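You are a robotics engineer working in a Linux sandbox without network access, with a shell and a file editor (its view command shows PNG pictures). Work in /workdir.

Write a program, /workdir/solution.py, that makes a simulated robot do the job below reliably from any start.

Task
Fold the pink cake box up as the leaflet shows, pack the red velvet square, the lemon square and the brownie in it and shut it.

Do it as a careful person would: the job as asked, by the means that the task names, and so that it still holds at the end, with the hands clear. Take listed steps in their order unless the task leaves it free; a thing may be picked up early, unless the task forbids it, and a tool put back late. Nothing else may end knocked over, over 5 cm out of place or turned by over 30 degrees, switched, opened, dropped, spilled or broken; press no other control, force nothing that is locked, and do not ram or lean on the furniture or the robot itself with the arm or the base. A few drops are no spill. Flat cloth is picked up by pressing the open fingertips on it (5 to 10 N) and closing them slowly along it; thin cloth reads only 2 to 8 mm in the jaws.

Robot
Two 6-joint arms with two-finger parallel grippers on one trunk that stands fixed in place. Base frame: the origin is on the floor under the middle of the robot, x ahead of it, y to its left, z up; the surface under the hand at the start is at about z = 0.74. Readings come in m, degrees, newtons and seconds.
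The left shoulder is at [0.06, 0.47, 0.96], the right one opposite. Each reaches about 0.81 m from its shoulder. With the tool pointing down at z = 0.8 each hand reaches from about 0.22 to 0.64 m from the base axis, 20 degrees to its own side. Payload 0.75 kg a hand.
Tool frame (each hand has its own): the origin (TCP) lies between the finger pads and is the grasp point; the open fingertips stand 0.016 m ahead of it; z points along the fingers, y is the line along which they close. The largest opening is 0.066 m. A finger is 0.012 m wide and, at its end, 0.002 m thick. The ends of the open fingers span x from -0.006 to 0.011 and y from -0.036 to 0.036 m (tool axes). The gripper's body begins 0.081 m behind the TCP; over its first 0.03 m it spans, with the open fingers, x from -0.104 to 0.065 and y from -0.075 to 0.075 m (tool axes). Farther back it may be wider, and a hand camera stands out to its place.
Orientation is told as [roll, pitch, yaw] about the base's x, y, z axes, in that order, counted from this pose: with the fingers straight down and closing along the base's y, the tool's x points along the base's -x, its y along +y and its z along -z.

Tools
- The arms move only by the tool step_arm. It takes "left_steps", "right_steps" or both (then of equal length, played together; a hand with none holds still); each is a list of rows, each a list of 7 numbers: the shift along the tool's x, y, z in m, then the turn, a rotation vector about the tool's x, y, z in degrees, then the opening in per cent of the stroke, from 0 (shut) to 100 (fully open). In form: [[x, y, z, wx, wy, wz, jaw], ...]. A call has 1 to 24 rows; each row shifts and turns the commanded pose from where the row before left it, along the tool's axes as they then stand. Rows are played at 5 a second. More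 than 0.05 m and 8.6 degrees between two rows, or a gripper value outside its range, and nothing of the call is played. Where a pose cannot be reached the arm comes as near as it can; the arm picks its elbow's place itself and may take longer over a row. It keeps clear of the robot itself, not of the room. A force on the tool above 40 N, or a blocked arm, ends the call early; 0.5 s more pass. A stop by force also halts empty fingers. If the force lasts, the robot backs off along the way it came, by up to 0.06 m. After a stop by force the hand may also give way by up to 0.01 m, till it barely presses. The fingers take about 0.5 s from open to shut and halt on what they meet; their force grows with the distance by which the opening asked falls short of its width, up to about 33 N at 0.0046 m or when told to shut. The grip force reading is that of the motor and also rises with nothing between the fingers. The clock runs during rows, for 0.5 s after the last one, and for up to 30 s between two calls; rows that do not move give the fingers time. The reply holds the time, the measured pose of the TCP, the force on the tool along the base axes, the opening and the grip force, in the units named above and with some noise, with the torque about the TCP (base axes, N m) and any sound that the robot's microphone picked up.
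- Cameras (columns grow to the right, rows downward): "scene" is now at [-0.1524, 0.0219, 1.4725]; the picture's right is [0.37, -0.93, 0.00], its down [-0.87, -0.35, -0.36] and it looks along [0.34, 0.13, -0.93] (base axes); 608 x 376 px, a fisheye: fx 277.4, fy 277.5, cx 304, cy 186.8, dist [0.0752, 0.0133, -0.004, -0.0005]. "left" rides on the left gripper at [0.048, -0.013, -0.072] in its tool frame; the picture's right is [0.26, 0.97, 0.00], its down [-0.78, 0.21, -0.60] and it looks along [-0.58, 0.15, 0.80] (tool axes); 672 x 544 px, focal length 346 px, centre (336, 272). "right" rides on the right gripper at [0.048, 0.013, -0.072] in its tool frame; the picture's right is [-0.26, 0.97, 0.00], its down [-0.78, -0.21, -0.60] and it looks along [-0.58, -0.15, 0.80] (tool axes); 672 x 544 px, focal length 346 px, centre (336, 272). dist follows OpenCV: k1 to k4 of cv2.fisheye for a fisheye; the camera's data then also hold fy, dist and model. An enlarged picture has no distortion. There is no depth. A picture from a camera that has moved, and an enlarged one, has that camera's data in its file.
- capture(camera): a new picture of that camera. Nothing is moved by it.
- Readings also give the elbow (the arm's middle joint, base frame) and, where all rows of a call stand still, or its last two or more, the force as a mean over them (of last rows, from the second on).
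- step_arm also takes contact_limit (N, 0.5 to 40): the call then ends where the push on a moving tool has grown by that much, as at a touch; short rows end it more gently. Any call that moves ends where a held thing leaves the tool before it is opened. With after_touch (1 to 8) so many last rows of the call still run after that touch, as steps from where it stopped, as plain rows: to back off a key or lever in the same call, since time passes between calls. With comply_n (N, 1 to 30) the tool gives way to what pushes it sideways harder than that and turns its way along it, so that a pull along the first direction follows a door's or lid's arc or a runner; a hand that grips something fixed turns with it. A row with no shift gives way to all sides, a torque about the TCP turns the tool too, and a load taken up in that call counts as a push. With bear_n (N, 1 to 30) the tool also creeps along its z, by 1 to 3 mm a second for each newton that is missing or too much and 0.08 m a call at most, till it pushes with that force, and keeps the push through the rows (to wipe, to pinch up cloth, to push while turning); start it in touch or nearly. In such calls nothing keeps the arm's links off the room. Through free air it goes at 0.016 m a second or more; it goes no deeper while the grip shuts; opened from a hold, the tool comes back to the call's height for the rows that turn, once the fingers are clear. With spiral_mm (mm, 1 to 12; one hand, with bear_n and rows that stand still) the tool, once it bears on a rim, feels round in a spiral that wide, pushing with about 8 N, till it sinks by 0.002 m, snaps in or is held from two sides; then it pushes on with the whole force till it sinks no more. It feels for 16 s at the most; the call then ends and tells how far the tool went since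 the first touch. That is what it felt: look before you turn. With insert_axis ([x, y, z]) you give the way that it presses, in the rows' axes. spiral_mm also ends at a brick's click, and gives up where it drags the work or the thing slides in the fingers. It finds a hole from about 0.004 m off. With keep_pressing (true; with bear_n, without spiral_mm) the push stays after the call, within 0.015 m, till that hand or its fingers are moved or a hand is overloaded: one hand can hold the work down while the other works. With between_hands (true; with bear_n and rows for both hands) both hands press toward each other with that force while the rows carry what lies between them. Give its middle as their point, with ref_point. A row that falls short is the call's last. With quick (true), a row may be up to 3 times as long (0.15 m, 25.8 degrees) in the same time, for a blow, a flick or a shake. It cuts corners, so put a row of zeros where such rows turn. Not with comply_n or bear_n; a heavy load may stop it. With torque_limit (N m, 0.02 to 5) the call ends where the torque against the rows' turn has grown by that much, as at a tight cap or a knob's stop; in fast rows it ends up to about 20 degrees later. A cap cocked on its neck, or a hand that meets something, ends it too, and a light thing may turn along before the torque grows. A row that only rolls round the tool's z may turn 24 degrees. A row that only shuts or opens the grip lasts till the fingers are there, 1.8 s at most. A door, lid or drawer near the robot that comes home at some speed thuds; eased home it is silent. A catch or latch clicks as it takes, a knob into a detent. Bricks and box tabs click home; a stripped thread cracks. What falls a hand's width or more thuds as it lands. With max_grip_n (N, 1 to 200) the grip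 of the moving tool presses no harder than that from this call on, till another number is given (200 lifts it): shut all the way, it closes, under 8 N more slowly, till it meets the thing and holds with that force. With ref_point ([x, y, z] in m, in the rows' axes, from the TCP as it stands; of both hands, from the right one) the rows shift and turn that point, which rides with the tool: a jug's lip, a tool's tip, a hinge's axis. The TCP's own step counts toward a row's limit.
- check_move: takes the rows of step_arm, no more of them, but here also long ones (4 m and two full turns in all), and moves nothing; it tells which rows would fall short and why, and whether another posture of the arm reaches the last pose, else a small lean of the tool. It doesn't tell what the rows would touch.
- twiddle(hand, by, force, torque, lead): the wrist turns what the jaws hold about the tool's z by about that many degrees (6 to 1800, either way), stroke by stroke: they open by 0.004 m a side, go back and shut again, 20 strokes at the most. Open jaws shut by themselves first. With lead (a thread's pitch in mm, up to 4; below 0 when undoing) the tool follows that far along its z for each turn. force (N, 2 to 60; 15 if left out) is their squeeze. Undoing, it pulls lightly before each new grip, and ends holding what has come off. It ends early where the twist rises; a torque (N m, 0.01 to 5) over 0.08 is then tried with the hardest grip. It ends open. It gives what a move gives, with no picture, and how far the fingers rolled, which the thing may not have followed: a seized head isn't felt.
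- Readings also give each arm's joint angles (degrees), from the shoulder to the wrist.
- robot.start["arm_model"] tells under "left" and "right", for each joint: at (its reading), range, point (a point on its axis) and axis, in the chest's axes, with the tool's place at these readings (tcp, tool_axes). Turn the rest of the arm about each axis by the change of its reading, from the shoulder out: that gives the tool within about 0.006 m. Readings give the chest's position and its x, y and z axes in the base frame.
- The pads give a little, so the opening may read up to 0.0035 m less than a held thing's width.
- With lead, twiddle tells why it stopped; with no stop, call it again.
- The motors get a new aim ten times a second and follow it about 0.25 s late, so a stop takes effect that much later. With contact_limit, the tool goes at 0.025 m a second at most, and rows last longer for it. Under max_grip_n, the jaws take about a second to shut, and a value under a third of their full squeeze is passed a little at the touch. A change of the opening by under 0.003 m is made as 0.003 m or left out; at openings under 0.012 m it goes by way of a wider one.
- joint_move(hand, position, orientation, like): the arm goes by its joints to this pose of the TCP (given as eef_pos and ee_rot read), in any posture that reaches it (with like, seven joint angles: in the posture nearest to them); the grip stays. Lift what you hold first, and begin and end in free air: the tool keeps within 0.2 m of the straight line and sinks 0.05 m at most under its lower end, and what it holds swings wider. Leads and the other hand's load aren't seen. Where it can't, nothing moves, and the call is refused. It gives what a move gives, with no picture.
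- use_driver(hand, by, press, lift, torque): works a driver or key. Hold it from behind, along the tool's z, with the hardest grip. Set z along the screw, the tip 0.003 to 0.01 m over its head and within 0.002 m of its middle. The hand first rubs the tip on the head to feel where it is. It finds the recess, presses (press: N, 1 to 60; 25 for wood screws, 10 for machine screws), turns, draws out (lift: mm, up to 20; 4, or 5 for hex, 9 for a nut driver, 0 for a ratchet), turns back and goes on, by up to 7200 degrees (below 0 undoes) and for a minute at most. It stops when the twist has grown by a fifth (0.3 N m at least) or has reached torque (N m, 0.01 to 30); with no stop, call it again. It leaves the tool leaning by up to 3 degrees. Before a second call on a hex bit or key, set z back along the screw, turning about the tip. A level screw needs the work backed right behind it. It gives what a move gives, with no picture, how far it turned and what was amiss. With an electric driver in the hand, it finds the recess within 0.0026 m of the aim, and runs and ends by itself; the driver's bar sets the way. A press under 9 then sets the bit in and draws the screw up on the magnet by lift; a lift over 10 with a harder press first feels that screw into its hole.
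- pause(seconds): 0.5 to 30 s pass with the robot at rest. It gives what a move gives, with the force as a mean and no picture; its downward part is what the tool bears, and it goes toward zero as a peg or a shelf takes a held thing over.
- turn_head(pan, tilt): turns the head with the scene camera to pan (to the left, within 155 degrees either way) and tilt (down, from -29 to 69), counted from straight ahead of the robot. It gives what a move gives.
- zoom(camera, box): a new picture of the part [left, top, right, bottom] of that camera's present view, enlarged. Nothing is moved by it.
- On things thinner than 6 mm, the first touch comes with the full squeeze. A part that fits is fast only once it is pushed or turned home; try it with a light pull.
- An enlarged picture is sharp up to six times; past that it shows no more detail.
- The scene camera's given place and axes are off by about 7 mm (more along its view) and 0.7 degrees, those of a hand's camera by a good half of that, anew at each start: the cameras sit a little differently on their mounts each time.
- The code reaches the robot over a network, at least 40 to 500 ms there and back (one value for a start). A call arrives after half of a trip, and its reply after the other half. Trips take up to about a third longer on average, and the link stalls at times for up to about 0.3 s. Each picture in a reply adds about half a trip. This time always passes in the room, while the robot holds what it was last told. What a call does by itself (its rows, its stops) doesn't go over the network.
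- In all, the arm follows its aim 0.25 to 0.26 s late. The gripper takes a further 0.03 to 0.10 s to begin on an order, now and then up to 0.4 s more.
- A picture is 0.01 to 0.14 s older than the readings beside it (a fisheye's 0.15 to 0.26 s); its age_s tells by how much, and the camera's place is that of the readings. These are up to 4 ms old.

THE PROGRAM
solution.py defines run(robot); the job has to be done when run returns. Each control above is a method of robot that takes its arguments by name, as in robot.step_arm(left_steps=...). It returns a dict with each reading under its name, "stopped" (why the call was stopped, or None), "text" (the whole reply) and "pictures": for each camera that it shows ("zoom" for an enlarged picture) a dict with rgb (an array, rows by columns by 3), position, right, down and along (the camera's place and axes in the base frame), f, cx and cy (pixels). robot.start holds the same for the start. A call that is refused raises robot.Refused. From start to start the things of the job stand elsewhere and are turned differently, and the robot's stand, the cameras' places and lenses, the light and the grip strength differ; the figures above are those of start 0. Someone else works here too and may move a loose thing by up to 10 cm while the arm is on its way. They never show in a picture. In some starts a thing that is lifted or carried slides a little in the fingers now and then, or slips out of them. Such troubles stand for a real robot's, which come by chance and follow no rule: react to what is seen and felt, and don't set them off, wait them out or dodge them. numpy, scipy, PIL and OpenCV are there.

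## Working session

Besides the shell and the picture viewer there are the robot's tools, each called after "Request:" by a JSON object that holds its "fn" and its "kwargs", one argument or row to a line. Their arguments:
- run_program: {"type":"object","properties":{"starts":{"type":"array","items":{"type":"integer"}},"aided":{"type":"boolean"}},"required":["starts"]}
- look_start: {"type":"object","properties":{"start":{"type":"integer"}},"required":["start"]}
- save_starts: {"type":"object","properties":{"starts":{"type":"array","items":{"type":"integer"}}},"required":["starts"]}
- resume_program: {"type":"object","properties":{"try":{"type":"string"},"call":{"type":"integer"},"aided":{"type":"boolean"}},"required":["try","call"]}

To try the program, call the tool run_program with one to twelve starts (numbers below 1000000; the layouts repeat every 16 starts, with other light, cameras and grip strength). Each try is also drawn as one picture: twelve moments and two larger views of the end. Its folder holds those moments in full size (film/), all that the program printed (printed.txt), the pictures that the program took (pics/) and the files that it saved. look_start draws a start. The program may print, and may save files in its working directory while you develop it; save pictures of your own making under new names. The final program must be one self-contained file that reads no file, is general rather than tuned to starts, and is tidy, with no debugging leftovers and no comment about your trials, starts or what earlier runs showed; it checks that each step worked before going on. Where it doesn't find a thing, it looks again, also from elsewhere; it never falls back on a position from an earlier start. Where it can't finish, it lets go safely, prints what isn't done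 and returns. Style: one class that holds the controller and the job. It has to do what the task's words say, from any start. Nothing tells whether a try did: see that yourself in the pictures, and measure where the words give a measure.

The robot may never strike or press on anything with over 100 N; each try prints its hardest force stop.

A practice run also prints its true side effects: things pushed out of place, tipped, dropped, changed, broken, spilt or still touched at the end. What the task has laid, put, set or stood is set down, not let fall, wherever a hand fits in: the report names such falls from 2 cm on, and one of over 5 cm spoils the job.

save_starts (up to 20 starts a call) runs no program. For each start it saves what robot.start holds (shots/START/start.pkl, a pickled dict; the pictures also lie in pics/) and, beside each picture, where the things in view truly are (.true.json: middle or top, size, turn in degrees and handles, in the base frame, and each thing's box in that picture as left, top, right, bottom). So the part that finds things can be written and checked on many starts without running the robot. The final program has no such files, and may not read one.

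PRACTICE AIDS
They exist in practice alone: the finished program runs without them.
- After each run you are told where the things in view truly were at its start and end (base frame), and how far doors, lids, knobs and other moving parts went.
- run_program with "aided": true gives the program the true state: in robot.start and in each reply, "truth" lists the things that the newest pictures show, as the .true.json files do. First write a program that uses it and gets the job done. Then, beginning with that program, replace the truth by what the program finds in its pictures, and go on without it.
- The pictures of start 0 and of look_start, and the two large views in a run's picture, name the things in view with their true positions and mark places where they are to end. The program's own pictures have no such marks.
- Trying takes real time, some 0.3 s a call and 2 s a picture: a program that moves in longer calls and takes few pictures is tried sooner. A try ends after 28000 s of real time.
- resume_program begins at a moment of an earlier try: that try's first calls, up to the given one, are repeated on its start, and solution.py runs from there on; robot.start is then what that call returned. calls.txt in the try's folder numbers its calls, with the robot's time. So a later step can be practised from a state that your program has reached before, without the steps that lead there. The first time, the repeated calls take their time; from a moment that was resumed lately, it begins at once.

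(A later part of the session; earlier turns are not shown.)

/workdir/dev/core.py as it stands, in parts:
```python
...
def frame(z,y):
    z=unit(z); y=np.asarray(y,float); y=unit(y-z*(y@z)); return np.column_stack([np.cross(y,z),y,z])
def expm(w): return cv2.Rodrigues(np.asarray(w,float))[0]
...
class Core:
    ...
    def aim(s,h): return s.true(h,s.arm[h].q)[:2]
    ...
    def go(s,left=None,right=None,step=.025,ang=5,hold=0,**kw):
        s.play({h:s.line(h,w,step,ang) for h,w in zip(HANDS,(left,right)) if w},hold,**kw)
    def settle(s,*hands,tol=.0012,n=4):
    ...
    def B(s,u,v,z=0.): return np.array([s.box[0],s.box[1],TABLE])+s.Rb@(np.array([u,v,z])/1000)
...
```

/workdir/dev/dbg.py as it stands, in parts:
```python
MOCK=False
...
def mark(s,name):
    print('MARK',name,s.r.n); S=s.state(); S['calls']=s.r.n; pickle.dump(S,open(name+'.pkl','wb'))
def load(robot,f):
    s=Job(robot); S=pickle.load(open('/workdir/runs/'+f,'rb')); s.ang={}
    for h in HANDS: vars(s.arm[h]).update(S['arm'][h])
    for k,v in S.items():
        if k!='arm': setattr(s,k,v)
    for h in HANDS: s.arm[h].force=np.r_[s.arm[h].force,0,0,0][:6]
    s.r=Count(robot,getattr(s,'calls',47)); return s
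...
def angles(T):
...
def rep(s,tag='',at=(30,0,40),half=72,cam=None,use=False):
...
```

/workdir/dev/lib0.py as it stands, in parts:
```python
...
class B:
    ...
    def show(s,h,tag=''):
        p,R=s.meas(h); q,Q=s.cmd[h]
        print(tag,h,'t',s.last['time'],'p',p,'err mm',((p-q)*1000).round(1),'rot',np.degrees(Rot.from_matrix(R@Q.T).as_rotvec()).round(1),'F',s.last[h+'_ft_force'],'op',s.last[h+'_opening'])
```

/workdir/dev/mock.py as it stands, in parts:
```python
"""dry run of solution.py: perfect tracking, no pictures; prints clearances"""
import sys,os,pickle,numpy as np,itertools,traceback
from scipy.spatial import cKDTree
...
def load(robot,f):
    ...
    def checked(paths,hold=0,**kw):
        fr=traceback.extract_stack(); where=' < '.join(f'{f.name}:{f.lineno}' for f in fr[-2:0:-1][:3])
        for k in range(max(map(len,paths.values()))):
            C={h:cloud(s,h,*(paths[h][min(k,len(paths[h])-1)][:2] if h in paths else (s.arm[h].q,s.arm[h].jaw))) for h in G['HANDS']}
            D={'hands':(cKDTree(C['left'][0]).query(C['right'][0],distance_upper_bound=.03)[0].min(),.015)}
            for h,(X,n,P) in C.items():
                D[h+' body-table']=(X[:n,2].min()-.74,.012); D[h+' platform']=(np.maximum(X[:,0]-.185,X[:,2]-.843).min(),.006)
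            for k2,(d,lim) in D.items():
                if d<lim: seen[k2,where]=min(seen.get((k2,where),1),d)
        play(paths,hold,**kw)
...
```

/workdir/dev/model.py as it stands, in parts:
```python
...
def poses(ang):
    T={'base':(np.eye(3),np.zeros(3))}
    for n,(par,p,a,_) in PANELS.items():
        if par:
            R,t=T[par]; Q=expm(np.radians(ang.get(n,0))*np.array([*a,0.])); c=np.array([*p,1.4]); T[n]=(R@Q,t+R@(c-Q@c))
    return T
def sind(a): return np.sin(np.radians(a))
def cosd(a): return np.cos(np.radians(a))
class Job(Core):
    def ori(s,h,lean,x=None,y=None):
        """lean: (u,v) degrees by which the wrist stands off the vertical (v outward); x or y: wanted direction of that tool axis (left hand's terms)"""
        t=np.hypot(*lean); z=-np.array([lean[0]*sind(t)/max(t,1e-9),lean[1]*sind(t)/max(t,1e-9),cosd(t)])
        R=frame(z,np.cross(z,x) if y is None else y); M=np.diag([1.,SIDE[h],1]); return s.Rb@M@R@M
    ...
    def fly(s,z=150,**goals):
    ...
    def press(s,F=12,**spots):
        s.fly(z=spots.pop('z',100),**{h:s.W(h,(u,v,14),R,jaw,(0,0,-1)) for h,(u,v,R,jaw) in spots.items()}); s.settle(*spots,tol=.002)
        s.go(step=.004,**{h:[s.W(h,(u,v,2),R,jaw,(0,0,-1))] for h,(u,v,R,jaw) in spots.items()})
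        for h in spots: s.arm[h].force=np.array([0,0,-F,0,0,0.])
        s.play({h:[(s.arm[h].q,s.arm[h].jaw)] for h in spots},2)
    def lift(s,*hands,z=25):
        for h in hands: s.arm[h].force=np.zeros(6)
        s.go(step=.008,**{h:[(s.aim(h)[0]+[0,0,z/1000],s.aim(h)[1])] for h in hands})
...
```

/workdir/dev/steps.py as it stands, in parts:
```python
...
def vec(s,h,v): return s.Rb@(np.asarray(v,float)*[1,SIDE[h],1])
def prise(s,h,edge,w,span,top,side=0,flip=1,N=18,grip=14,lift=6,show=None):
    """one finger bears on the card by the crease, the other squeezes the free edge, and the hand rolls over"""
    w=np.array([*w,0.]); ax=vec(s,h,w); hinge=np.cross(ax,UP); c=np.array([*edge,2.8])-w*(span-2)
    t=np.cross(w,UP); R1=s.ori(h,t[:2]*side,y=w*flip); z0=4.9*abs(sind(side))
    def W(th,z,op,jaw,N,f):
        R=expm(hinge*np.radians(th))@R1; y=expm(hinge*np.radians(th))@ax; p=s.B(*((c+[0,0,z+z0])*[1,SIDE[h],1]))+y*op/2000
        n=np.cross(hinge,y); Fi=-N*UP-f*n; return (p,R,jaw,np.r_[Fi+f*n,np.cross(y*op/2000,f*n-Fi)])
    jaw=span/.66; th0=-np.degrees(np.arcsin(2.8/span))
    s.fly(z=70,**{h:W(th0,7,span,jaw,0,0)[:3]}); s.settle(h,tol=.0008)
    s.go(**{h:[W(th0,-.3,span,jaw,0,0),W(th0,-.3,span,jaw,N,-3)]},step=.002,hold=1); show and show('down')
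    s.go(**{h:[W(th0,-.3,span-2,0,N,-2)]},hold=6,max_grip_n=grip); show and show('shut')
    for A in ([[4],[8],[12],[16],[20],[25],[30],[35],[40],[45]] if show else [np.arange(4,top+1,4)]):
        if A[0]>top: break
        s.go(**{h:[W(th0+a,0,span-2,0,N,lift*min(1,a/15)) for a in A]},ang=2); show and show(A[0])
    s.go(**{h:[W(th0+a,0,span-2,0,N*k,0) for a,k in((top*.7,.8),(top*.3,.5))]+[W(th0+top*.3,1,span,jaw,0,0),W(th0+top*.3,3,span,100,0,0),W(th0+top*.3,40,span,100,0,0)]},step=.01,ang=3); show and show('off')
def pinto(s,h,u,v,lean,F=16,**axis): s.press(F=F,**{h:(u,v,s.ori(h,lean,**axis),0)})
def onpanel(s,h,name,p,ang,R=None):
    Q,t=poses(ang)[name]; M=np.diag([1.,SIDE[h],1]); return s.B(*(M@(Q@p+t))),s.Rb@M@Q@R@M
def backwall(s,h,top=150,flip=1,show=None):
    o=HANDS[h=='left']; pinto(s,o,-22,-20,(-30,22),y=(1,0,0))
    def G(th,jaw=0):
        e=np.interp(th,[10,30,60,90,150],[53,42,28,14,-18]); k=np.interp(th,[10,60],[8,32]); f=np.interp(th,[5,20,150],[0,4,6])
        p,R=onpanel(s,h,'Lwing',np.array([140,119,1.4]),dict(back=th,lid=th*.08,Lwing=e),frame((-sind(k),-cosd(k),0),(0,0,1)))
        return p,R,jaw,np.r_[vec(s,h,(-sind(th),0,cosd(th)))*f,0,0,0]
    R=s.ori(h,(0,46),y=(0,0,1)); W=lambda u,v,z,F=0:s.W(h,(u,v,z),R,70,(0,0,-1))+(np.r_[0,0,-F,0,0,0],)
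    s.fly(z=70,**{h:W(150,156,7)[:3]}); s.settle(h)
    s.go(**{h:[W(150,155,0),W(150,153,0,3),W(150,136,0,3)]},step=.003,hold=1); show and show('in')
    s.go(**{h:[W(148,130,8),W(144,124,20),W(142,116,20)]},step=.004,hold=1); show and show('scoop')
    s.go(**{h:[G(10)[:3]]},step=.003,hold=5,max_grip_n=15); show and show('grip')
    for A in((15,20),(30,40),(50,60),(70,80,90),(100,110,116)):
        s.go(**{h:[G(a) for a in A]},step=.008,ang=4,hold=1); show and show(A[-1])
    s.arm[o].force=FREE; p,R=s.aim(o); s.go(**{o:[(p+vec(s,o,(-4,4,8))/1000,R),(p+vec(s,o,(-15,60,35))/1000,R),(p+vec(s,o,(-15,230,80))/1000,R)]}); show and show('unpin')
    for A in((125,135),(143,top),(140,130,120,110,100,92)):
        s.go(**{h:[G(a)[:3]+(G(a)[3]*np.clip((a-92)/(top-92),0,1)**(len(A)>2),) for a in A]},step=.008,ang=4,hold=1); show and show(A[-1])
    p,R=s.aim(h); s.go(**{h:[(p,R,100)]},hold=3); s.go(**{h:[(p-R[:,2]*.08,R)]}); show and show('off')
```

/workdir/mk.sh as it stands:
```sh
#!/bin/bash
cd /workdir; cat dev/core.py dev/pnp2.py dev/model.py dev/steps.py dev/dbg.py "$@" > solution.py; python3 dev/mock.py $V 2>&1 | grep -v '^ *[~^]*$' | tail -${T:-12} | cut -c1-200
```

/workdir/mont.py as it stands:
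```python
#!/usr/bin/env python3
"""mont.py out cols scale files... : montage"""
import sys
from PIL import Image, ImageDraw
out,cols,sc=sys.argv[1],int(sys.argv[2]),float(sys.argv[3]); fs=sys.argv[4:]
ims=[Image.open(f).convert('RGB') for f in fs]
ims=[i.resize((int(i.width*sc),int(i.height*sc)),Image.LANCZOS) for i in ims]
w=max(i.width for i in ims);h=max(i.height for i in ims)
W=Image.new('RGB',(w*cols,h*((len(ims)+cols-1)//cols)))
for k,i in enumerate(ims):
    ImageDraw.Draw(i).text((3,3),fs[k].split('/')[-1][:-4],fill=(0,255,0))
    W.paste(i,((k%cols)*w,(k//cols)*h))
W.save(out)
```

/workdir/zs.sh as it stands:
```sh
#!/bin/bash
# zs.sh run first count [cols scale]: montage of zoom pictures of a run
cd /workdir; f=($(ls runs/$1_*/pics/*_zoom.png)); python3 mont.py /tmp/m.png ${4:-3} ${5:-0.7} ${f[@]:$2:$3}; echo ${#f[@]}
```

```bash
cd /workdir
python3 - <<'E'
p='dev/steps.py'; t=open(p).read()
t=t[:t.index('def backwall')]+'''def wrench(s,h,F): return np.r_[vec(s,h,F),0,0,0]
def unpin(s,o,*moves):
    a=s.arm[o]; p,R=s.aim(o); s.go(**{o:[(p,R,a.jaw,FREE)]},hold=1); s.go(**{o:[(p+vec(s,o,m)/1000,R) for m in moves]})
def backwall(s,h,top=156,show=None):
    o=HANDS[h=='left']; pinto(s,o,-22,-20,(-30,22),y=(1,0,0))
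    def G(th,load=1):
        e=np.interp(th,[10,30,60,90,150],[53,42,28,14,-18]); k=np.interp(th,[10,60],[8,32])
        F=[np.interp(th,[5,20,60,90,105,125,150],f) for f in([0,-1.5,-4,-4,-2.5,-1.7,-1],[0,4,2,-5,-10,-9,-7])]
        p,R=onpanel(s,h,'Lwing',np.array([140,119,1.4]),dict(back=th,lid=np.interp(th,[0,20,110,150],[0,5,6,12])*load,Lwing=e),frame((-sind(k),-cosd(k),0),(0,0,1)))
        return p,R,0,wrench(s,h,(F[0],0,F[1]))*load
    R=s.ori(h,(0,46),y=(0,0,1)); W=lambda u,v,z,F=0:s.W(h,(u,v,z),R,70,(0,0,-1))+(np.r_[0,0,-F,0,0,0],)
    s.fly(z=70,**{h:W(150,156,7)[:3]}); s.settle(h)
    s.go(**{h:[W(150,155,0),W(150,153,0,3),W(150,136,0,3),W(148,130,8),W(144,124,20),W(142,116,20)]},step=.003,hold=1)
    s.go(**{h:[G(10,0)]},step=.003,hold=5,max_grip_n=20); show and show('grip')
    s.go(**{h:[G(a) for a in(15,20,30,40,50,60,70,80,90,100,104)]},step=.008,ang=4,hold=1); show and show(104)
    unpin(s,o,(-5,3,6),(-20,50,30),(-15,230,80)); show and show('unpin')
    s.go(**{h:[G(a) for a in np.linspace(112,top,6)]},step=.008,ang=4,hold=1); show and show(top)
    s.go(**{h:[G(a,max(.15,(a-95)/(top-95))) for a in np.linspace(top-8,96,7)]},step=.008,ang=4,hold=1); show and show('back')
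    p,R=s.aim(h); s.go(**{h:[(p,R,100,FREE)]},hold=3); s.go(**{h:[(p-R[:,2]*.08,R)]}); show and show('off')
def frontwall(s,h,a0,top,pu,show=None):
    o=HANDS[h=='left']; pinto(s,o,pu,95,(0,38),F=16,x=(-1,0,0)); V=-58
    def G(th,r,gap=0,load=1):
        R=s.ori(h,(np.interp(th,[5,40,150],[-16,-26,-30]),np.interp(th,[5,60],[8,22])),y=(-1,0,0)); jaw=np.interp(th,[40,90,130],[100,60,35])
        e=np.array([-cosd(th),0,sind(th)]); n=np.array([sind(th),0,cosd(th)]); f=400/r*np.clip((th-a0)/max(12,a0),0,1)*load; c=np.interp(th,[5,25,60,100,150],[6,5,3,5,3])*load*(th>a0 or a0<15)
        return s.W(h,np.array([-44,V,1.4])+e*r-n*(1.4+gap),R,jaw,(1,0,0),1)+(wrench(s,h,n*f-e*c),)
    if a0<15:
        R=G(5,58)[1]; W=lambda u,z,F=(0,0,0):s.W(h,(u,V,z),R,100,(1,0,0),1)+(wrench(s,h,F),)
        s.fly(z=90,**{h:W(-108,9)[:3]}); s.settle(h)
        s.go(**{h:[W(-108,1),W(-107,1,(0,0,-2)),W(-100,1,(4,0,-1)),W(-100,1.5,(6,0,0))]},step=.003,hold=1); show and show('in')
        A=[(a,np.interp(a,[10,45,90],[56,55,48]),np.interp(a,[10,60],[3,0])) for a in np.arange(10,top+1,5)]
    else:
        s.fly(z=90,**{h:G(a0,68,12,0)[:3]}); s.go(**{h:[G(a0,48,10,0),G(a0,47,0,0)]},step=.008,hold=1); show and show('in')
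        A=[(a,47) for a in np.linspace(a0+8,top,12)]
    for k in range(0,len(A),4): s.go(**{h:[G(*a) for a in A[k:k+4]]},step=.004,hold=1); show and show('%d'%A[k:k+4][-1][0])
    end=.63*(top-15)-8
    s.go(**{h:[G(a,48,0,max(0,(a-end-8)/(top-end-8))) for a in np.linspace(top-8,end,7)]+[G(end,66,10,0)]},step=.008); s.lift(h,z=40); s.lift(o); show and show('off')
'''
open(p,'w').write(t)
E
cat > dev/e17.py <<'E'
def run(robot):
    s=load(robot,'025_start7/a.pkl'); h='right'; sh=lambda t:rep(s,t)
    backwall(s,h,show=sh); rep(s,'b',use=True); mark(s,'b')
    frontwall(s,h,4,80,-15,show=sh); rep(s,'c',use=True); mark(s,'c')
    frontwall(s,h,40,152,18,show=sh); rep(s,'d',use=True); mark(s,'d')
E
./mk.sh dev/e17.py
```

```text
Traceback (most recent call last):
  File "/workdir/dev/mock.py", line 36, in <module>
    try: G['run'](m); print('mock ok',m.n,'calls')
  File "/workdir/solution.py", line 395, in run
    frontwall(s,h,4,80,-15,show=sh); rep(s,'c',use=True); mark(s,'c')
  File "/workdir/solution.py", line 318, in frontwall
    for k in range(0,len(A),4): s.go(**{h:[G(*a) for a in A[k:k+4]]},step=.004,hold=1); show and show('%d'%A[k:k+4][-1][0])
  File "/workdir/solution.py", line 95, in go
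    s.play({h:s.line(h,w,step,ang) for h,w in zip(HANDS,(left,right)) if w},hold,**kw)
  File "/workdir/solution.py", line 70, in line
    if e>.003: raise RuntimeError(f'unreachable {h} {e:.3f} {np.degrees(q).round(0)}')
RuntimeError: unreachable right 0.004 [ 70.  45.  79. -20.  40. 173.]
```

```bash
cd /workdir && sed -i 's/np.interp(th,\[5,60\],\[8,22\])),y=(-1,0,0))/np.interp(th,[5,60],[8,22])),y=(1,0,0))/' dev/steps.py && ./mk.sh dev/e17.py
```

```text
mock ok 39 calls
CLEAR right body-table 5 mm @ go:95 < backwall:301 < run:394
CLEAR right body-table 10 mm @ go:95 < backwall:302 < run:394
CLEAR right platform -1 mm @ fly:242 < frontwall:312 < run:395
CLEAR right platform -3 mm @ go:95 < frontwall:313 < run:395
CLEAR right platform 2 mm @ go:95 < frontwall:318 < run:395
CLEAR right platform -5 mm @ go:95 < frontwall:320 < run:395
CLEAR right platform -3 mm @ go:95 < lift:257 < frontwall:320
CLEAR right platform -5 mm @ fly:242 < frontwall:316 < run:396
CLEAR right platform -3 mm @ go:95 < frontwall:316 < run:396
```

```bash
cd /workdir && sed -i 's/np.interp(th,\[5,40,150\],\[-16,-26,-30\])/np.interp(th,[5,40,90,150],[-13,-13,-24,-30])/; s/np.interp(th,\[40,90,130\],\[100,60,35\])/np.interp(th,[50,90,130],[100,60,35])/' dev/steps.py && ./mk.sh dev/e17.py; sed -n 301,302p solution.py | cut -c1-100
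```

```text
mock ok 39 calls
CLEAR right body-table 5 mm @ go:95 < backwall:301 < run:394
CLEAR right body-table 10 mm @ go:95 < backwall:302 < run:394
CLEAR right platform 3 mm @ fly:242 < frontwall:312 < run:395
CLEAR right platform 2 mm @ go:95 < frontwall:313 < run:395
CLEAR hands 12 mm @ fly:242 < press:251 < pinto:282
    s.go(**{h:[G(a) for a in np.linspace(112,top,6)]},step=.008,ang=4,hold=1); show and show(top)
    s.go(**{h:[G(a,max(.15,(a-95)/(top-95))) for a in np.linspace(top-8,96,7)]},step=.008,ang=4,hold
```

```bash
cd /workdir && sed -i 's/\[53,42,28,14,-18\]/[53,42,28,12,-30]/; s/k=np.interp(th,\[10,60\],\[8,32\])/k=np.interp(th,[10,60,110,150],[8,32,32,22])/' dev/steps.py && ./mk.sh dev/e17.py
```

```text
mock ok 39 calls
CLEAR right platform 3 mm @ fly:242 < frontwall:312 < run:395
CLEAR right platform 2 mm @ go:95 < frontwall:313 < run:395
CLEAR hands 12 mm @ fly:242 < press:251 < pinto:282
```

Request:
{"fn": "resume_program", "kwargs": {
  "try": "runs/025_start7",
  "call": 76,
  "aided": true
}}

```text
start 7: the program ran to its end; ended at 222 s after 67 calls; force stops 0; side effects: none; picture: runs/027_start7/film.png
truly, at the start (base frame, m): pink cake box middle [0.347, -0.011, 0.741], turned -82.0 degrees; red velvet square middle [0.338, 0.334, 0.755], turned 145.0 degrees; pink cake box inside top [0.351, -0.011, 0.743], turned -82.0 degrees; lemon square middle [0.418, 0.264, 0.754], turned 124.0 degrees; brownie middle [0.433, -0.307, 0.752], turned -84.0 degrees; pink cake box front wall middle [0.275, -0.021, 0.741], turned to -0.0 degrees (shut 90.0, open 0.0); pink cake box right front ear middle [0.294, -0.144, 0.741], turned to -0.0 degrees (shut 90.0, open 0.0); pink cake box right outer wall middle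 [0.367, -0.147, 0.741], turned to -0.0 degrees (shut 90.0, open 0.0); pink cake box right wall top middle [0.371, -0.179, 0.741], turned to -0.0 degrees (shut 90.0, open 0.0); pink cake box back wall middle [0.42, -0.001, 0.741], turned to -0.0 degrees (shut 90.0, open 0.0); pink cake box right back ear middle [0.436, -0.124, 0.741], turned to 0.0 degrees (shut 90.0, open 0.0); pink cake box left front ear middle [0.259, 0.101, 0.741], turned to -0.0 degrees (shut 90.0, open 0.0); pink cake box right inner wall middle [0.376, -0.211, 0.741], turned to 0.0 degrees (shut 90.0, open 0.0); pink cake box left outer wall middle [0.328, 0.125, 0.741], turned to -0.0 degrees (shut 90.0, open 0.0); pink cake box left back ear middle [0.401, 0.121, 0.741], turned to 0.0 degrees (shut 90.0, open 0.0); pink cake box lid middle [0.491, 0.009, 0.741], turned to -0.0 degrees (shut 90.0, open 0.0)
truly, at the end (base frame, m): pink cake box middle [0.388, 0.013, 0.741], turned -65.0 degrees; red velvet square middle [0.338, 0.334, 0.755], turned 145.0 degrees; lemon square middle [0.418, 0.264, 0.754], turned 124.0 degrees; brownie middle [0.433, -0.307, 0.752], turned -84.0 degrees; pink cake box left back ear middle [0.384, 0.147, 0.768], turned to -9.3 degrees (shut 90.0, open 0.0); pink cake box left outer wall middle [0.33, 0.138, 0.742], turned to 0.1 degrees (shut 90.0, open 0.0); pink cake box left lid wing middle [0.391, 0.144, 0.84], turned to 1.2 degrees (shut 90.0, open 0.0); pink cake box left wall top middle [0.317, 0.168, 0.742], turned to 0.1 degrees (shut 90.0, open 0.0); pink cake box left front ear middle [0.271, 0.096, 0.744], turned to -0.0 degrees (shut 90.0, open 0.0); pink cake box left inner wall middle [0.304, 0.196, 0.742], turned to 0.0 degrees (shut 90.0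, open 0.0); pink cake box back wall middle [0.433, 0.034, 0.77], turned to 78.5 degrees (shut 90.0, open 0.0); pink cake box lid middle [0.441, 0.037, 0.841], turned to 7.6 degrees (shut 90.0, open 0.0); pink cake box tuck flap middle [0.445, 0.039, 0.908], turned to -0.1 degrees (shut 90.0, open 0.0); pink cake box front wall middle [0.322, -0.017, 0.744], turned to 5.6 degrees (shut 90.0, open 0.0); pink cake box right lid wing middle [0.489, -0.07, 0.84], turned to 2.9 degrees (shut 90.0, open 0.0); pink cake box right front ear middle [0.374, -0.129, 0.745], turned to 1.3 degrees (shut 90.0, open 0.0)
truly, parts that move: pink cake box front wall turns from 90 (shut) to 0 (open) degrees: -0 at the start, -0 to 5.6 on the way, 5.6 at the end; pink cake box right front ear turns from 90 (shut) to 0 (open) degrees: -0 at the start, -0 to 1.4 on the way, 1.3 at the end; pink cake box right outer wall turns from 90 (shut) to 0 (open) degrees: -0 at the start, -0 to 2.3 on the way, 0 at the end; pink cake box right wall top turns from 90 (shut) to 0 (open) degrees: -0 at the start, -0 to 0.1 on the way, 0.1 at the end; pink cake box back wall turns from 90 (shut) to 0 (open) degrees: -0 at the start, -0 to 108.9 on the way, 78.5 at the end; pink cake box right back ear turns from 90 (shut) to 0 (open) degrees: 0 at the start, -20.5 to 0.1 on the way, -9.3 at the end; pink cake box left front ear turns from 90 (shut) to 0 (open) degrees: -0 at the start, -0 to -0 on the way, -0 at the end; pink cake box right inner wall turns from 90 (shut) to 0 (open) degrees: 0 at the start, 0 to 0 on the way, -0 at the end
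grip | front4 back5 lid3 Rwing51 | d -0.0 -0.3 -0.1 tilt 0 | l-1,0,0 r1,1,0
104 | front4 back108 lid4 Rwing2 | d -0.2 -0.2 0.0 tilt 0 | l-1,0,0 r-8,-5,-6
unpin | front4 back110 lid3 | d -2.1 4.5 -0.6 tilt 0 | l2,-6,2 r-13,-2,-7
156 | front4 back147 lid22 Lbear-20 Rbear-20 Rwing-17 | d -26.3 7.7 11.9 tilt 0 | l2,-4,2 r4,-2,3
back | front4 back91 lid8 Lbear-9 Rbear-9 Rwing14 Router2 | d -12.5 0.9 5.7 tilt 2 | l2,-4,3 r-3,-1,-6
off | front4 back82 lid8 Lbear-9 Rbear-9 Rwing3 | d -12.5 0.6 5.5 tilt 0 | l2,-3,3 r0,1,1
b | front4 back82 lid8 Lbear-9 Rbear-9 Rwing3 | d -12.5 0.6 5.5 tilt 0 | l2,-3,3 r0,1,1
MARK b 102
  TEXT right hand out of reach, approached as far as the arm can: row 1 (row 1: the arm would meet the robot's body; short by 0.007 m and 3.0 degrees)
  TEXT right hand out of reach, approached as far as the arm can: row 1 (row 1: the arm would meet the robot's body; short by 0.004 m and 0.0 degrees)
in | front4 back80 lid7 Lbear-9 | d 24.3 13.1 10.9 tilt 0 | l7,5,-1 r16,-14,5
25 | front6 back81 lid7 Lbear-9 Lwing2 Rwing3 | d 31.9 18.4 13.5 tilt 0 | l10,8,-1 r46,-8,26
45 | front6 back81 lid7 Lbear-9 Lwing2 Rwing3 | d 31.8 18.2 13.4 tilt 0 | l10,8,-1 r47,-12,23
65 | front6 back81 lid7 Lbear-9 Lwing2 Rwing3 | d 31.8 18.2 13.4 tilt 0 | l10,8,-1 r36,-10,20
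80 | front6 back81 lid7 Lbear-9 Lwing2 | d 31.8 18.2 13.4 tilt 0 | l10,8,-1 r32,-16,6
off | front6 back81 lid7 Lbear-9 Rbear-9 | d 30.1 16.3 14.2 tilt 0 | l2,-1,0 r-3,1,13
c | front6 back81 lid7 Lbear-9 Rbear-9 | d 30.1 16.3 14.2 tilt 0 | l2,-1,0 r-3,1,13
MARK c 126
in | front6 back78 lid8 Lbear-9 | d 0.7 -1.0 -0.0 tilt 0 | l-1,1,-1 r4,-5,6
76 | front6 back78 lid8 Lbear-9 Rwing3 | d 0.9 -1.1 0.1 tilt 0 | l-1,1,-1 r29,-7,17
114 | front6 back78 lid8 Lbear-9 Rbear-9 | d 0.9 -1.1 -0.0 tilt 0 | l-1,1,-1 r25,-23,-6
152 | front6 back78 lid8 Lbear-9 Rbear-9 | d 1.0 -1.1 -0.1 tilt 0 | l-1,1,-1 r5,-23,-16
off | front6 back78 lid8 Lbear-9 Rwing3 | d 0.6 -1.0 -0.1 tilt 0 | l1,-2,0 r0,-2,12
d | front6 back78 lid8 Lbear-9 Rwing3 | d 0.6 -1.0 -0.1 tilt 0 | l1,-2,0 r0,-2,12
MARK d 143
```

```bash
cd /workdir
python3 - <<'E'
p='dev/steps.py'; t=open(p).read()
t=t[:t.index('def frontwall')]+'''def rollwall(s,h,a0,top,V=70,side=15,show=None):
    """pinch the front wall and roll it about its crease"""
    def Rl(l): return expm(vec(s,h,(0,1,0))*SIDE[h]*np.radians(l))@s.ori(h,(0,side),y=(1,0,0))
    l0=max(-20,a0-90); E=np.array([-44-58*cosd(a0),1.4+58*sind(a0)]); up=np.array([sind(l0),cosd(l0)]); y=np.array([cosd(l0),-sind(l0)])
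    depth=min(36,(E[1]-3)/up[1]); tip=E-up*depth-y*4; W=lambda p,jaw,l=l0,F=(0,0,0),M=0:(s.B(p[0],V*SIDE[h],p[1]),Rl(l),jaw,np.r_[vec(s,h,F),vec(s,h,(0,1,0))*SIDE[h]*M])
    s.fly(z=90,**{h:W(tip+y*28+up*(depth+12),100)[:3]}); s.go(**{h:[W(tip+y*28,100)]},step=.008,hold=1); show and show('in')
    r=58-depth; P=lambda th:np.array([-44-r*cosd(th),1.4+r*sind(th)]); t0=90+l0-5
    s.go(**{h:[W(P(t0),0)]},step=.005,hold=5,max_grip_n=25); show and show('grip')
    G=lambda th,k=1:W(P(th),0,th-90+5*k,(0,0,-10*max(k,.3)),.4*k)
    for A in np.array_split(np.arange(t0,top+1,5),4):
        s.go(**{h:[G(a) for a in A]},ang=3,hold=1); show and show('%d'%A[-1])
    end=.63*(top-15); s.go(**{h:[G(a,(a-end)/(top-end)) for a in np.linspace(top,end,8)]},ang=4,hold=1); show and show('back')
    p,R=s.aim(h); s.go(**{h:[(p,R,50,FREE)]},hold=2); s.go(**{h:[(p-R[:,2]*.07,R)]}); show and show('off')
'''
t=t.replace("[[4],[8],[12],[16],[20],[25],[30],[35],[40],[45]] if show else [np.arange(4,top+1,4)]","[[4,8,12],[16,20,24],[28,32,36],[40,44,48],[52]] if show else [np.arange(4,top+1,4)]")
open(p,'w').write(t)
E
cat > dev/e18.py <<'E'
def run(robot):
    s=load(robot,'025_start7/a.pkl'); h='left'; sh=lambda t:rep(s,t)
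    s.fly(right=s.W('right',(60,260,150),s.ori('right',(-10,20),y=(1,0,0))))
    prise(s,h,(-102,75),(-1,0),66,52,flip=-1,side=12,N=18,grip=16,show=sh); rep(s,'b',use=True); mark(s,'b')
    rollwall(s,h,s.ang.get('front',25) if not MOCK else 25,146,show=sh); rep(s,'c',use=True); mark(s,'c')
E
./mk.sh dev/e18.py
```

```text
Traceback (most recent call last):
  File "/workdir/dev/mock.py", line 36, in <module>
    try: G['run'](m); print('mock ok',m.n,'calls')
  File "/workdir/solution.py", line 392, in run
    rollwall(s,h,s.ang.get('front',25) if not MOCK else 25,146,show=sh); rep(s,'c',use=True); mark(s,'c')
  File "/workdir/solution.py", line 314, in rollwall
    s.go(**{h:[G(a) for a in A]},ang=3,hold=1); show and show('%d'%A[-1])
  File "/workdir/solution.py", line 95, in go
    s.play({h:s.line(h,w,step,ang) for h,w in zip(HANDS,(left,right)) if w},hold,**kw)
  File "/workdir/solution.py", line 70, in line
    if e>.003: raise RuntimeError(f'unreachable {h} {e:.3f} {np.degrees(q).round(0)}')
RuntimeError: unreachable left 0.013 [ 36.  68.  48.  49. 100. -49.]
```

```bash
cd /workdir && python3 -c "
import pickle,numpy as np; S=pickle.load(open('shots/7/start.pkl','rb')); print(np.array(S['arm_model']['left']['range']).tolist())"; sed -i 's/top,V=70,side=15/top,V=75,side=28/' dev/steps.py; ./mk.sh dev/e18.py
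```

```text
[[-175.0, 175.0], [-104.0, 70.0], [0.0, 0.0], [2.0, 178.0], [-175.0, 175.0], [-105.0, 126.0], [-175.0, 175.0]]
mock ok 22 calls
CLEAR left platform -5 mm @ fly:242 < rollwall:309 < run:392
CLEAR left platform -5 mm @ go:95 < rollwall:309 < run:392
CLEAR left platform -2 mm @ go:95 < rollwall:311 < run:392
CLEAR left body-table -7 mm @ go:95 < rollwall:314 < run:392
CLEAR left body-table -9 mm @ go:95 < rollwall:315 < run:392
```

```bash
cd /workdir && python3 - <<'E'
p='dev/steps.py'; t=open(p).read()
t=t.replace("top,V=75,side=28","top,V=70,side=14").replace("l0=max(-20,a0-90)","l0=max(-14,a0-90)").replace("depth=min(36,","depth=min(26,")
t=t.replace("""    G=lambda th,k=1:W(P(th),0,th-90+5*k,(0,0,-10*max(k,.3)),.4*k)
""","""    def G(th,k=1):
        l=min(46,th-90+6*k); op=np.interp(th,[128,135,150],[0,9,16]); q=np.interp(th,[100,130],[0,1]); y=np.array([cosd(l),-sind(l)])
        return W(P(th)+y*(op/2-1.4)*(op>0),op/.66,l,(2*k,0,-(10+5*q)*max(k,.3)),.3*k*(1-q))
""")
open(p,'w').write(t)
E
sed -i 's/25,146,/25,150,/' dev/e18.py; ./mk.sh dev/e18.py
```

```text
mock ok 22 calls
CLEAR left platform 4 mm @ go:95 < rollwall:309 < run:394
```

Request:
{"fn": "resume_program", "kwargs": {
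  "try": "runs/025_start7",
  "call": 76,
  "aided": true
}}

```text
start 7: the program ran to its end; ended at 167 s after 42 calls; force stops 1, the hardest at 40 N; side effects: none; picture: runs/028_start7/film.png
truly, at the start (base frame, m): pink cake box middle [0.347, -0.011, 0.741], turned -82.0 degrees; red velvet square middle [0.338, 0.334, 0.755], turned 145.0 degrees; pink cake box inside top [0.351, -0.011, 0.743], turned -82.0 degrees; lemon square middle [0.418, 0.264, 0.754], turned 124.0 degrees; brownie middle [0.433, -0.307, 0.752], turned -84.0 degrees; pink cake box front wall middle [0.275, -0.021, 0.741], turned to -0.0 degrees (shut 90.0, open 0.0); pink cake box right front ear middle [0.294, -0.144, 0.741], turned to -0.0 degrees (shut 90.0, open 0.0); pink cake box right outer wall middle [0.367, -0.147, 0.741], turned to -0.0 degrees (shut 90.0, open 0.0); pink cake box right wall top middle [0.371, -0.179, 0.741], turned to -0.0 degrees (shut 90.0, open 0.0); pink cake box back wall middle [0.42, -0.001, 0.741], turned to -0.0 degrees (shut 90.0, open 0.0); pink cake box right back ear middle [0.436, -0.124, 0.741], turned to 0.0 degrees (shut 90.0, open 0.0); pink cake box left front ear middle [0.259, 0.101, 0.741], turned to -0.0 degrees (shut 90.0, open 0.0); pink cake box right inner wall middle [0.376, -0.211, 0.741], turned to 0.0 degrees (shut 90.0, open 0.0); pink cake box left outer wall middle [0.328, 0.125, 0.741], turned to -0.0 degrees (shut 90.0, open 0.0); pink cake box left back ear middle [0.401, 0.121, 0.741], turned to 0.0 degrees (shut 90.0, open 0.0); pink cake box lid middle [0.491, 0.009, 0.741], turned to -0.0 degrees (shut 90.0, open 0.0)
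truly, at the end (base frame, m): pink cake box middle [0.381, -0.009, 0.742], turned -84.0 degrees; red velvet square middle [0.338, 0.334, 0.755], turned 145.0 degrees; pink cake box inside top [0.385, -0.009, 0.743], turned -84.0 degrees; lemon square middle [0.427, 0.272, 0.754], turned 133.0 degrees; brownie middle [0.433, -0.307, 0.752], turned -84.0 degrees; pink cake box left front ear middle [0.319, 0.109, 0.769], turned to -1.0 degrees (shut 90.0, open 0.0); pink cake box front wall middle [0.331, -0.014, 0.77], turned to 76.7 degrees (shut 90.0, open 0.0); pink cake box left outer wall middle [0.367, 0.128, 0.742], turned to 0.1 degrees (shut 90.0, open 0.0); pink cake box left wall top middle [0.364, 0.16, 0.742], turned to 0.1 degrees (shut 90.0, open 0.0); pink cake box left inner wall middle [0.361, 0.191, 0.742], turned to 0.1 degrees (shut 90.0, open 0.0); pink cake box right inner wall middle [0.4, -0.209, 0.743], turned to 0.4 degrees (shut 90.0, open 0.0); pink cake box left back ear middle [0.44, 0.121, 0.742], turned to 0.7 degrees (shut 90.0, open 0.0); pink cake box right wall top middle [0.397, -0.178, 0.742], turned to 0.5 degrees (shut 90.0, open 0.0); pink cake box back wall middle [0.454, -0.002, 0.742], turned to 0.5 degrees (shut 90.0, open 0.0); pink cake box right outer wall middle [0.394, -0.146, 0.742], turned to 0.4 degrees (shut 90.0, open 0.0); pink cake box right front ear middle [0.343, -0.137, 0.769], turned to -1.0 degrees (shut 90.0, open 0.0)
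truly, parts that move: pink cake box front wall turns from 90 (shut) to 0 (open) degrees: -0 at the start, -0 to 140.2 on the way, 76.7 at the end; pink cake box right front ear turns from 90 (shut) to 0 (open) degrees: -0 at the start, -8.3 to -0 on the way, -1 at the end; pink cake box right outer wall turns from 90 (shut) to 0 (open) degrees: -0 at the start, -0 to 0.4 on the way, 0.4 at the end; pink cake box right wall top turns from 90 (shut) to 0 (open) degrees: -0 at the start, -0 to 0.5 on the way, 0.5 at the end; pink cake box back wall turns from 90 (shut) to 0 (open) degrees: -0 at the start, -0.2 to 4.3 on the way, 0.5 at the end; pink cake box right back ear turns from 90 (shut) to 0 (open) degrees: 0 at the start, 0 to 0.1 on the way, 0.1 at the end; pink cake box left front ear turns from 90 (shut) to 0 (open) degrees: -0 at the start, -8.3 to -0 on the way, -1 at the end; pink cake box right inner wall turns from 90 (shut) to 0 (open) degrees: 0 at the start, 0 to 0.4 on the way, 0.4 at the end
down | front4 | d -0.0 -0.0 -0.0 tilt 0 | l-1,2,0 r0,-2,1
shut | front4 | d -0.7 0.2 -0.2 tilt 0 | l0,2,0 r0,-2,1
4 | front16 | d -1.3 0.2 -0.4 tilt 0 | l-3,2,-1 r-1,-2,1
16 | front27 | d -1.5 0.3 -0.6 tilt 0 | l-3,2,-3 r0,-2,1
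28 | front36 | d -1.3 0.9 -1.2 tilt 0 | l-3,4,-4 r-1,-2,2
40 | front46 | d -0.3 1.8 -1.5 tilt 0 | l-2,4,-5 r0,-2,2
52 | front50 | d -0.1 1.7 -1.7 tilt 0 | l-2,5,-5 r0,-2,2
off | front19 | d 11.7 3.3 0.9 tilt 0 | l-1,-1,-1 r0,-2,2
b | front19 | d 11.7 3.3 0.9 tilt 0 | l-1,-1,-1 r0,-2,2
MARK b 99
in | front19 | d 0.0 0.0 -0.0 tilt 0 | l0,1,0 r0,-2,3
grip | front47 back4 | d 16.9 2.0 1.9 tilt 5 | l0,-1,2 r0,-2,3
86 | front66 | d 19.9 11.3 3.5 tilt 0 | l-1,6,-2 r0,-2,4
106 | front106 | d 17.2 10.8 1.8 tilt 0 | l15,10,1 r0,-2,4
126 | front135 | d 13.9 14.5 1.3 tilt 0 | l20,15,-4 r0,-2,4
STOP stopped in row 6 (left hand): the force on the tool passed its limit at 40 N (the readings are from after the stop); the commanded pose is now the measured one
146 | front136 Lfear-4 Rfear-4 | d 16.4 14.0 0.5 tilt 0 | l0,0,0 r0,-2,4
back | front77 back2 | d 1.7 -7.7 -0.1 tilt 8 | l3,-2,5 r0,-2,4
off | front77 | d -0.0 -9.2 -0.3 tilt 0 | l1,-3,12 r0,-2,4
c | front77 | d -0.0 -9.2 -0.3 tilt 0 | l1,-3,12 r0,-2,4
MARK c 118
```

```bash
cd /workdir
python3 - <<'E'
p='dev/steps.py'; t=open(p).read()
t=t.replace("pinto(s,o,-22,-20,(-30,22),y=(1,0,0))","pinto(s,o,4,-20,(-28,20),F=18,y=(1,0,0))")
t=t.replace("[5,20,60,90,105,125,150],f) for f in([0,-1.5,-4,-4,-2.5,-1.7,-1],[0,4,2,-5,-10,-9,-7])","[5,20,60,75,90,105,125,150],f) for f in([0,-1.5,-4.5,-4.5,-3.5,-2,-1,0],[0,4,0,-5,-11,-12,-10,-8])")
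t=t.replace("for a in(15,20,30,40,50,60,70,80,90,100,104)]},step=.008,ang=4,hold=1); show and show(104)","for a in(15,20,30,40,50,60,70,80,90)]},step=.008,ang=4,hold=1); show and show(90)")
t=t.replace("unpin(s,o,(-5,3,6),(-20,50,30),(-15,230,80))","unpin(s,o,(-3,2,6),(-34,25,70),(-34,230,80))").replace("np.linspace(112,top,6)","np.linspace(98,top,8)").replace("top=156","top=148")
t+='''def ear(s,h,front,top=150,show=None):
    g=-1 if front else 1; wall='front' if front else 'back'; th=s.ang[wall]; Q,t=poses({wall:th})[wall]
    def G(e,r=27,gap=0,z=34):
        k=np.interp(e,[0,70,150],[0,.3,1]); lean=(g*np.interp(e,[0,70,150],[0,0,-22]),np.interp(e,[0,70,150],[38,30,12])); R=s.ori(h,lean,x=(-1,0,0) if front else (-1,0,0))
        n=Q@[0,-sind(e),cosd(e)]; p=Q@(np.array([g*(44+z),105+r*cosd(e),1.4+r*sind(e)]))+t-n*(1.4+gap)
        return s.W(h,p,R,0,n)+(wrench(s,h,n*2.5*(gap==0)*min(1,e/15)),)
    s.fly(z=110,**{h:G(0,27,10)[:3]}); show and show('at')
    for A in((0,15,30,45),(60,75,90),(105,120,135),(top,)):
        s.go(**{h:[G(a) for a in A]},step=.005,hold=1); show and show(A[-1])
    s.go(**{h:[G(a)[:3]+(FREE,) for a in(135,120,105,90,75)]},step=.008); s.lift(h,z=70); show and show('off')
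'''
open(p,'w').write(t)
E
cat > dev/e19.py <<'E'
def run(robot):
    s=load(robot,'028_start7/c.pkl'); sh=lambda t:rep(s,t)
    backwall(s,'right',show=sh); rep(s,'a',use=True); mark(s,'a')
E
./mk.sh dev/e19.py
```

```text
mock ok 17 calls
```

Request:
{"fn": "resume_program", "kwargs": {
  "try": "runs/028_start7",
  "call": 118,
  "aided": true
}}

```text
start 7: the program ran to its end; ended at 226 s after 32 calls; force stops 1, the hardest at 40 N; side effects: none; picture: runs/029_start7/film.png
truly, at the start (base frame, m): pink cake box middle [0.347, -0.011, 0.741], turned -82.0 degrees; red velvet square middle [0.338, 0.334, 0.755], turned 145.0 degrees; pink cake box inside top [0.351, -0.011, 0.743], turned -82.0 degrees; lemon square middle [0.418, 0.264, 0.754], turned 124.0 degrees; brownie middle [0.433, -0.307, 0.752], turned -84.0 degrees; pink cake box front wall middle [0.275, -0.021, 0.741], turned to -0.0 degrees (shut 90.0, open 0.0); pink cake box right front ear middle [0.294, -0.144, 0.741], turned to -0.0 degrees (shut 90.0, open 0.0); pink cake box right outer wall middle [0.367, -0.147, 0.741], turned to -0.0 degrees (shut 90.0, open 0.0); pink cake box right wall top middle [0.371, -0.179, 0.741], turned to -0.0 degrees (shut 90.0, open 0.0); pink cake box back wall middle [0.42, -0.001, 0.741], turned to -0.0 degrees (shut 90.0, open 0.0); pink cake box right back ear middle [0.436, -0.124, 0.741], turned to 0.0 degrees (shut 90.0, open 0.0); pink cake box left front ear middle [0.259, 0.101, 0.741], turned to -0.0 degrees (shut 90.0, open 0.0); pink cake box right inner wall middle [0.376, -0.211, 0.741], turned to 0.0 degrees (shut 90.0, open 0.0); pink cake box left outer wall middle [0.328, 0.125, 0.741], turned to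 -0.0 degrees (shut 90.0, open 0.0); pink cake box left back ear middle [0.401, 0.121, 0.741], turned to 0.0 degrees (shut 90.0, open 0.0); pink cake box lid middle [0.491, 0.009, 0.741], turned to -0.0 degrees (shut 90.0, open 0.0)
truly, at the end (base frame, m): pink cake box middle [0.368, -0.008, 0.741], turned -79.0 degrees; red velvet square middle [0.338, 0.334, 0.755], turned 145.0 degrees; pink cake box inside top [0.372, -0.008, 0.743], turned -79.0 degrees; lemon square middle [0.427, 0.272, 0.754], turned 133.0 degrees; brownie middle [0.433, -0.307, 0.752], turned -84.0 degrees; pink cake box left lid wing middle [0.403, 0.118, 0.84], turned to 0.9 degrees (shut 90.0, open 0.0); pink cake box left inner wall middle [0.33, 0.189, 0.742], turned to 0.1 degrees (shut 90.0, open 0.0); pink cake box right lid wing middle [0.446, -0.113, 0.84], turned to 3.1 degrees (shut 90.0, open 0.0); pink cake box left wall top middle [0.336, 0.158, 0.742], turned to 0.2 degrees (shut 90.0, open 0.0); pink cake box left back ear middle [0.394, 0.123, 0.768], turned to -6.8 degrees (shut 90.0, open 0.0); pink cake box left outer wall middle [0.342, 0.127, 0.742], turned to 0.1 degrees (shut 90.0, open 0.0); pink cake box left front ear middle [0.291, 0.103, 0.767], turned to -0.9 degrees (shut 90.0, open 0.0); pink cake box right inner wall middle [0.406, -0.206, 0.743], turned to 0.4 degrees (shut 90.0, open 0.0); pink cake box right wall top middle [0.4, -0.175, 0.742], turned to 0.5 degrees (shut 90.0, open 0.0); pink cake box right back ear middle [0.441, -0.12, 0.768], turned to -6.8 degrees (shut 90.0, open 0.0); pink cake box right front ear middle [0.338, -0.14, 0.767], turned to -0.9 degrees (shut 90.0, open 0.0)
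truly, parts that move: pink cake box front wall turns from 90 (shut) to 0 (open) degrees: -0 at the start, -0 to 140.2 on the way, 68.4 at the end; pink cake box right front ear turns from 90 (shut) to 0 (open) degrees: -0 at the start, -8.3 to -0 on the way, -0.9 at the end; pink cake box right outer wall turns from 90 (shut) to 0 (open) degrees: -0 at the start, -0 to 3.1 on the way, 0.6 at the end; pink cake box right wall top turns from 90 (shut) to 0 (open) degrees: -0 at the start, -0 to 0.5 on the way, 0.5 at the end; pink cake box back wall turns from 90 (shut) to 0 (open) degrees: -0 at the start, -0.2 to 91.5 on the way, 91.5 at the end; pink cake box right back ear turns from 90 (shut) to 0 (open) degrees: 0 at the start, -18.1 to 0.1 on the way, -6.8 at the end; pink cake box left front ear turns from 90 (shut) to 0 (open) degrees: -0 at the start, -8.3 to -0 on the way, -0.9 at the end; pink cake box right inner wall turns from 90 (shut) to 0 (open) degrees: 0 at the start, 0 to 0.4 on the way, 0.4 at the end
grip | front68 back5 lid3 Rwing50 | d -1.2 0.8 0.0 tilt 0 | l1,2,-1 r-2,2,-1
90 | front68 back91 lid9 Rwing12 | d -1.1 0.8 -0.1 tilt 0 | l1,3,-1 r-8,-4,-7
unpin | front68 back93 lid8 Rwing11 | d -0.8 1.5 -0.3 tilt 0 | l5,-3,10 r-10,-4,-7
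148 | front68 back145 lid14 Lbear-18 Rbear-18 Rwing-19 | d -26.4 3.7 12.3 tilt 0 | l4,-1,10 r5,-5,-1
back | front68 back97 lid2 Lbear-7 Rbear-7 Rwing14 Router3 | d -10.5 2.9 6.4 tilt 3 | l4,-1,11 r-5,-2,-8
off | front68 back81 Lbear-7 Rbear-7 Rwing3 | d -13.2 0.6 5.4 tilt 0 | l4,-1,11 r1,2,0
a | front68 back81 Lbear-7 Rbear-7 Rwing3 | d -13.2 0.6 5.4 tilt 0 | l4,-1,11 r1,2,0
MARK a 150
```

```bash
cd /workdir && python3 - <<'E'
p='dev/steps.py'; t=open(p).read()
t=t.replace("k=np.interp(e,[0,70,150],[0,.3,1]); lean=(g*np.interp(e,[0,70,150],[0,0,-22]),np.interp(e,[0,70,150],[38,30,12])); R=s.ori(h,lean,x=(-1,0,0) if front else (-1,0,0))",
"R=s.ori(h,(np.interp(e,[0,70,150],[-8,0,0] if front else [8,-12,-22]),35),x=(1,0,0))")
open(p,'w').write(t)
E
cat > dev/e20.py <<'E'
def run(robot):
    s=load(robot,'029_start7/a.pkl'); sh=lambda t:rep(s,t); s.ang.update(front=68,back=81)
    for h,o in(HANDS,HANDS[::-1]):
        s.fly(z=150,**{h:s.W(h,(-30,220,110),s.ori(h,(-10,30),x=(1,0,0)))})
        s.press(F=16,z=110,**{o:(4,-45,s.ori(o,(-14,30),x=(1,0,0)),0)})
        for f in(1,0): ear(s,h,f,show=sh if h=='left' else None); rep(s,'ear',use=True)
        s.lift(o,z=80); rep(s,h,use=True); mark(s,h)
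E
./mk.sh dev/e20.py
```

```text
Traceback (most recent call last):
  File "/workdir/dev/mock.py", line 36, in <module>
    try: G['run'](m); print('mock ok',m.n,'calls')
  File "/workdir/solution.py", line 405, in run
    for f in(1,0): ear(s,h,f,show=sh if h=='left' else None); rep(s,'ear',use=True)
  File "/workdir/solution.py", line 325, in ear
    s.fly(z=110,**{h:G(0,27,10)[:3]}); show and show('at')
  File "/workdir/solution.py", line 241, in fly
    keep=a.q; a.q=mid[-1][0]; down=s.line(h,[w],.03,8); a.q=keep; paths[h]=up+mid+down
  File "/workdir/solution.py", line 70, in line
    if e>.003: raise RuntimeError(f'unreachable {h} {e:.3f} {np.degrees(q).round(0)}')
RuntimeError: unreachable left 0.083 [  57.   11.  133.   90.    6. -173.]
```

```bash
cd /workdir
python3 - <<'E'
p='dev/steps.py'; t=open(p).read()
t=t.replace("R=s.ori(h,(np.interp(e,[0,70,150],[-8,0,0] if front else [8,-12,-22]),35),x=(1,0,0))","R=s.ori(h,(np.interp(e,[0,70,150],[2,6,10] if front else [12,4,-2]),42),x=(-1,0,0))")
open(p,'w').write(t)
p='dev/mock.py'; t=open(p).read()
t=t.replace("            for k2,(d,lim) in D.items():","""                if h in paths:
                    q=paths[h][min(k,len(paths[h])-1)][0]; D[h+' j4(deg)']=(abs(np.degrees(q[4]))/1e3,.014); L=s.arm[h].lim; g=np.degrees(np.minimum(q-L[:,0],L[:,1]-q)); D[h+' limit%d(deg)'%g.argmin()]=(g.min()/1e3,.008)
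                    for nm,(Q,t) in G['poses'](s.ang).items():
                        if Q[2,2]<.97:
                            Y=((X[:n]-s.B(0,0))@s.Rb*1000-t)@Q; poly=np.array(G['PANELS'][nm][3],'f4'); near=Y[np.abs(Y[:,2]-1.4)<8]
                            ins=[y for y in near if cv2.pointPolygonTest(poly,(float(y[0]),float(y[1])),True)>-3]
                            if ins: D[h+' body-'+nm]=(min(abs(y[2]-1.4) for y in ins)/1e3,.008)
            for k2,(d,lim) in D.items():""").replace("import sys,os,","import cv2,sys,os,")
open(p,'w').write(t)
E
sed -i 's/(-14,30),x=(1,0,0)/(-8,22),x=(1,0,0)/; s/s.ori(h,(-10,30),x=(1,0,0))/s.ori(h,(5,20),x=(-1,0,0))/' dev/e20.py; T=30 ./mk.sh dev/e20.py
```

```text
mock ok 41 calls
CLEAR right body-flap 0 mm @ fly:242 < press:251 < run:404
CLEAR right body-lid 0 mm @ fly:242 < press:251 < run:404
CLEAR right body-lid 0 mm @ go:95 < press:252 < run:404
CLEAR right body-lid 0 mm @ press:254 < run:404
CLEAR left body-Lwing 0 mm @ go:95 < ear:327 < run:405
CLEAR left body-Lwing 0 mm @ go:95 < ear:328 < run:405
CLEAR left body-flap 2 mm @ go:95 < ear:327 < run:405
CLEAR right body-lid 0 mm @ go:95 < lift:257 < run:406
CLEAR right body-flap 3 mm @ go:95 < lift:257 < run:406
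CLEAR left body-flap 0 mm @ fly:242 < press:251 < run:404
CLEAR left body-lid 0 mm @ fly:242 < press:251 < run:404
CLEAR left body-lid 0 mm @ go:95 < press:252 < run:404
CLEAR left body-lid 0 mm @ press:254 < run:404
CLEAR right body-Rwing 0 mm @ go:95 < ear:327 < run:405
CLEAR right body-Rwing 0 mm @ go:95 < ear:328 < run:405
CLEAR right body-flap 2 mm @ go:95 < ear:327 < run:405
CLEAR left body-lid 0 mm @ go:95 < lift:257 < run:406
CLEAR left body-flap 3 mm @ go:95 < lift:257 < run:406
```

```bash
cd /workdir && sed -i 's/\[12,4,-2\]),42)/[12,0,-8]),45)/' dev/steps.py; sed -i 's/(4,-45,s.ori(o,(-8,22)/(2,-50,s.ori(o,(-15,12)/' dev/e20.py; T=30 ./mk.sh dev/e20.py
```

```text
mock ok 41 calls
CLEAR right body-flap 7 mm @ fly:242 < press:251 < run:404
CLEAR left platform 6 mm @ fly:242 < ear:325 < run:405
CLEAR hands 7 mm @ go:95 < ear:327 < run:405
CLEAR left body-Lwing 1 mm @ go:95 < ear:327 < run:405
CLEAR hands 9 mm @ go:95 < ear:328 < run:405
CLEAR hands 7 mm @ go:95 < lift:257 < ear:328
CLEAR hands 9 mm @ fly:242 < ear:325 < run:405
CLEAR left body-flap 0 mm @ fly:242 < press:251 < run:404
CLEAR right body-Rwing 0 mm @ go:95 < ear:327 < run:405
CLEAR right body-Rwing 6 mm @ go:95 < ear:328 < run:405
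```

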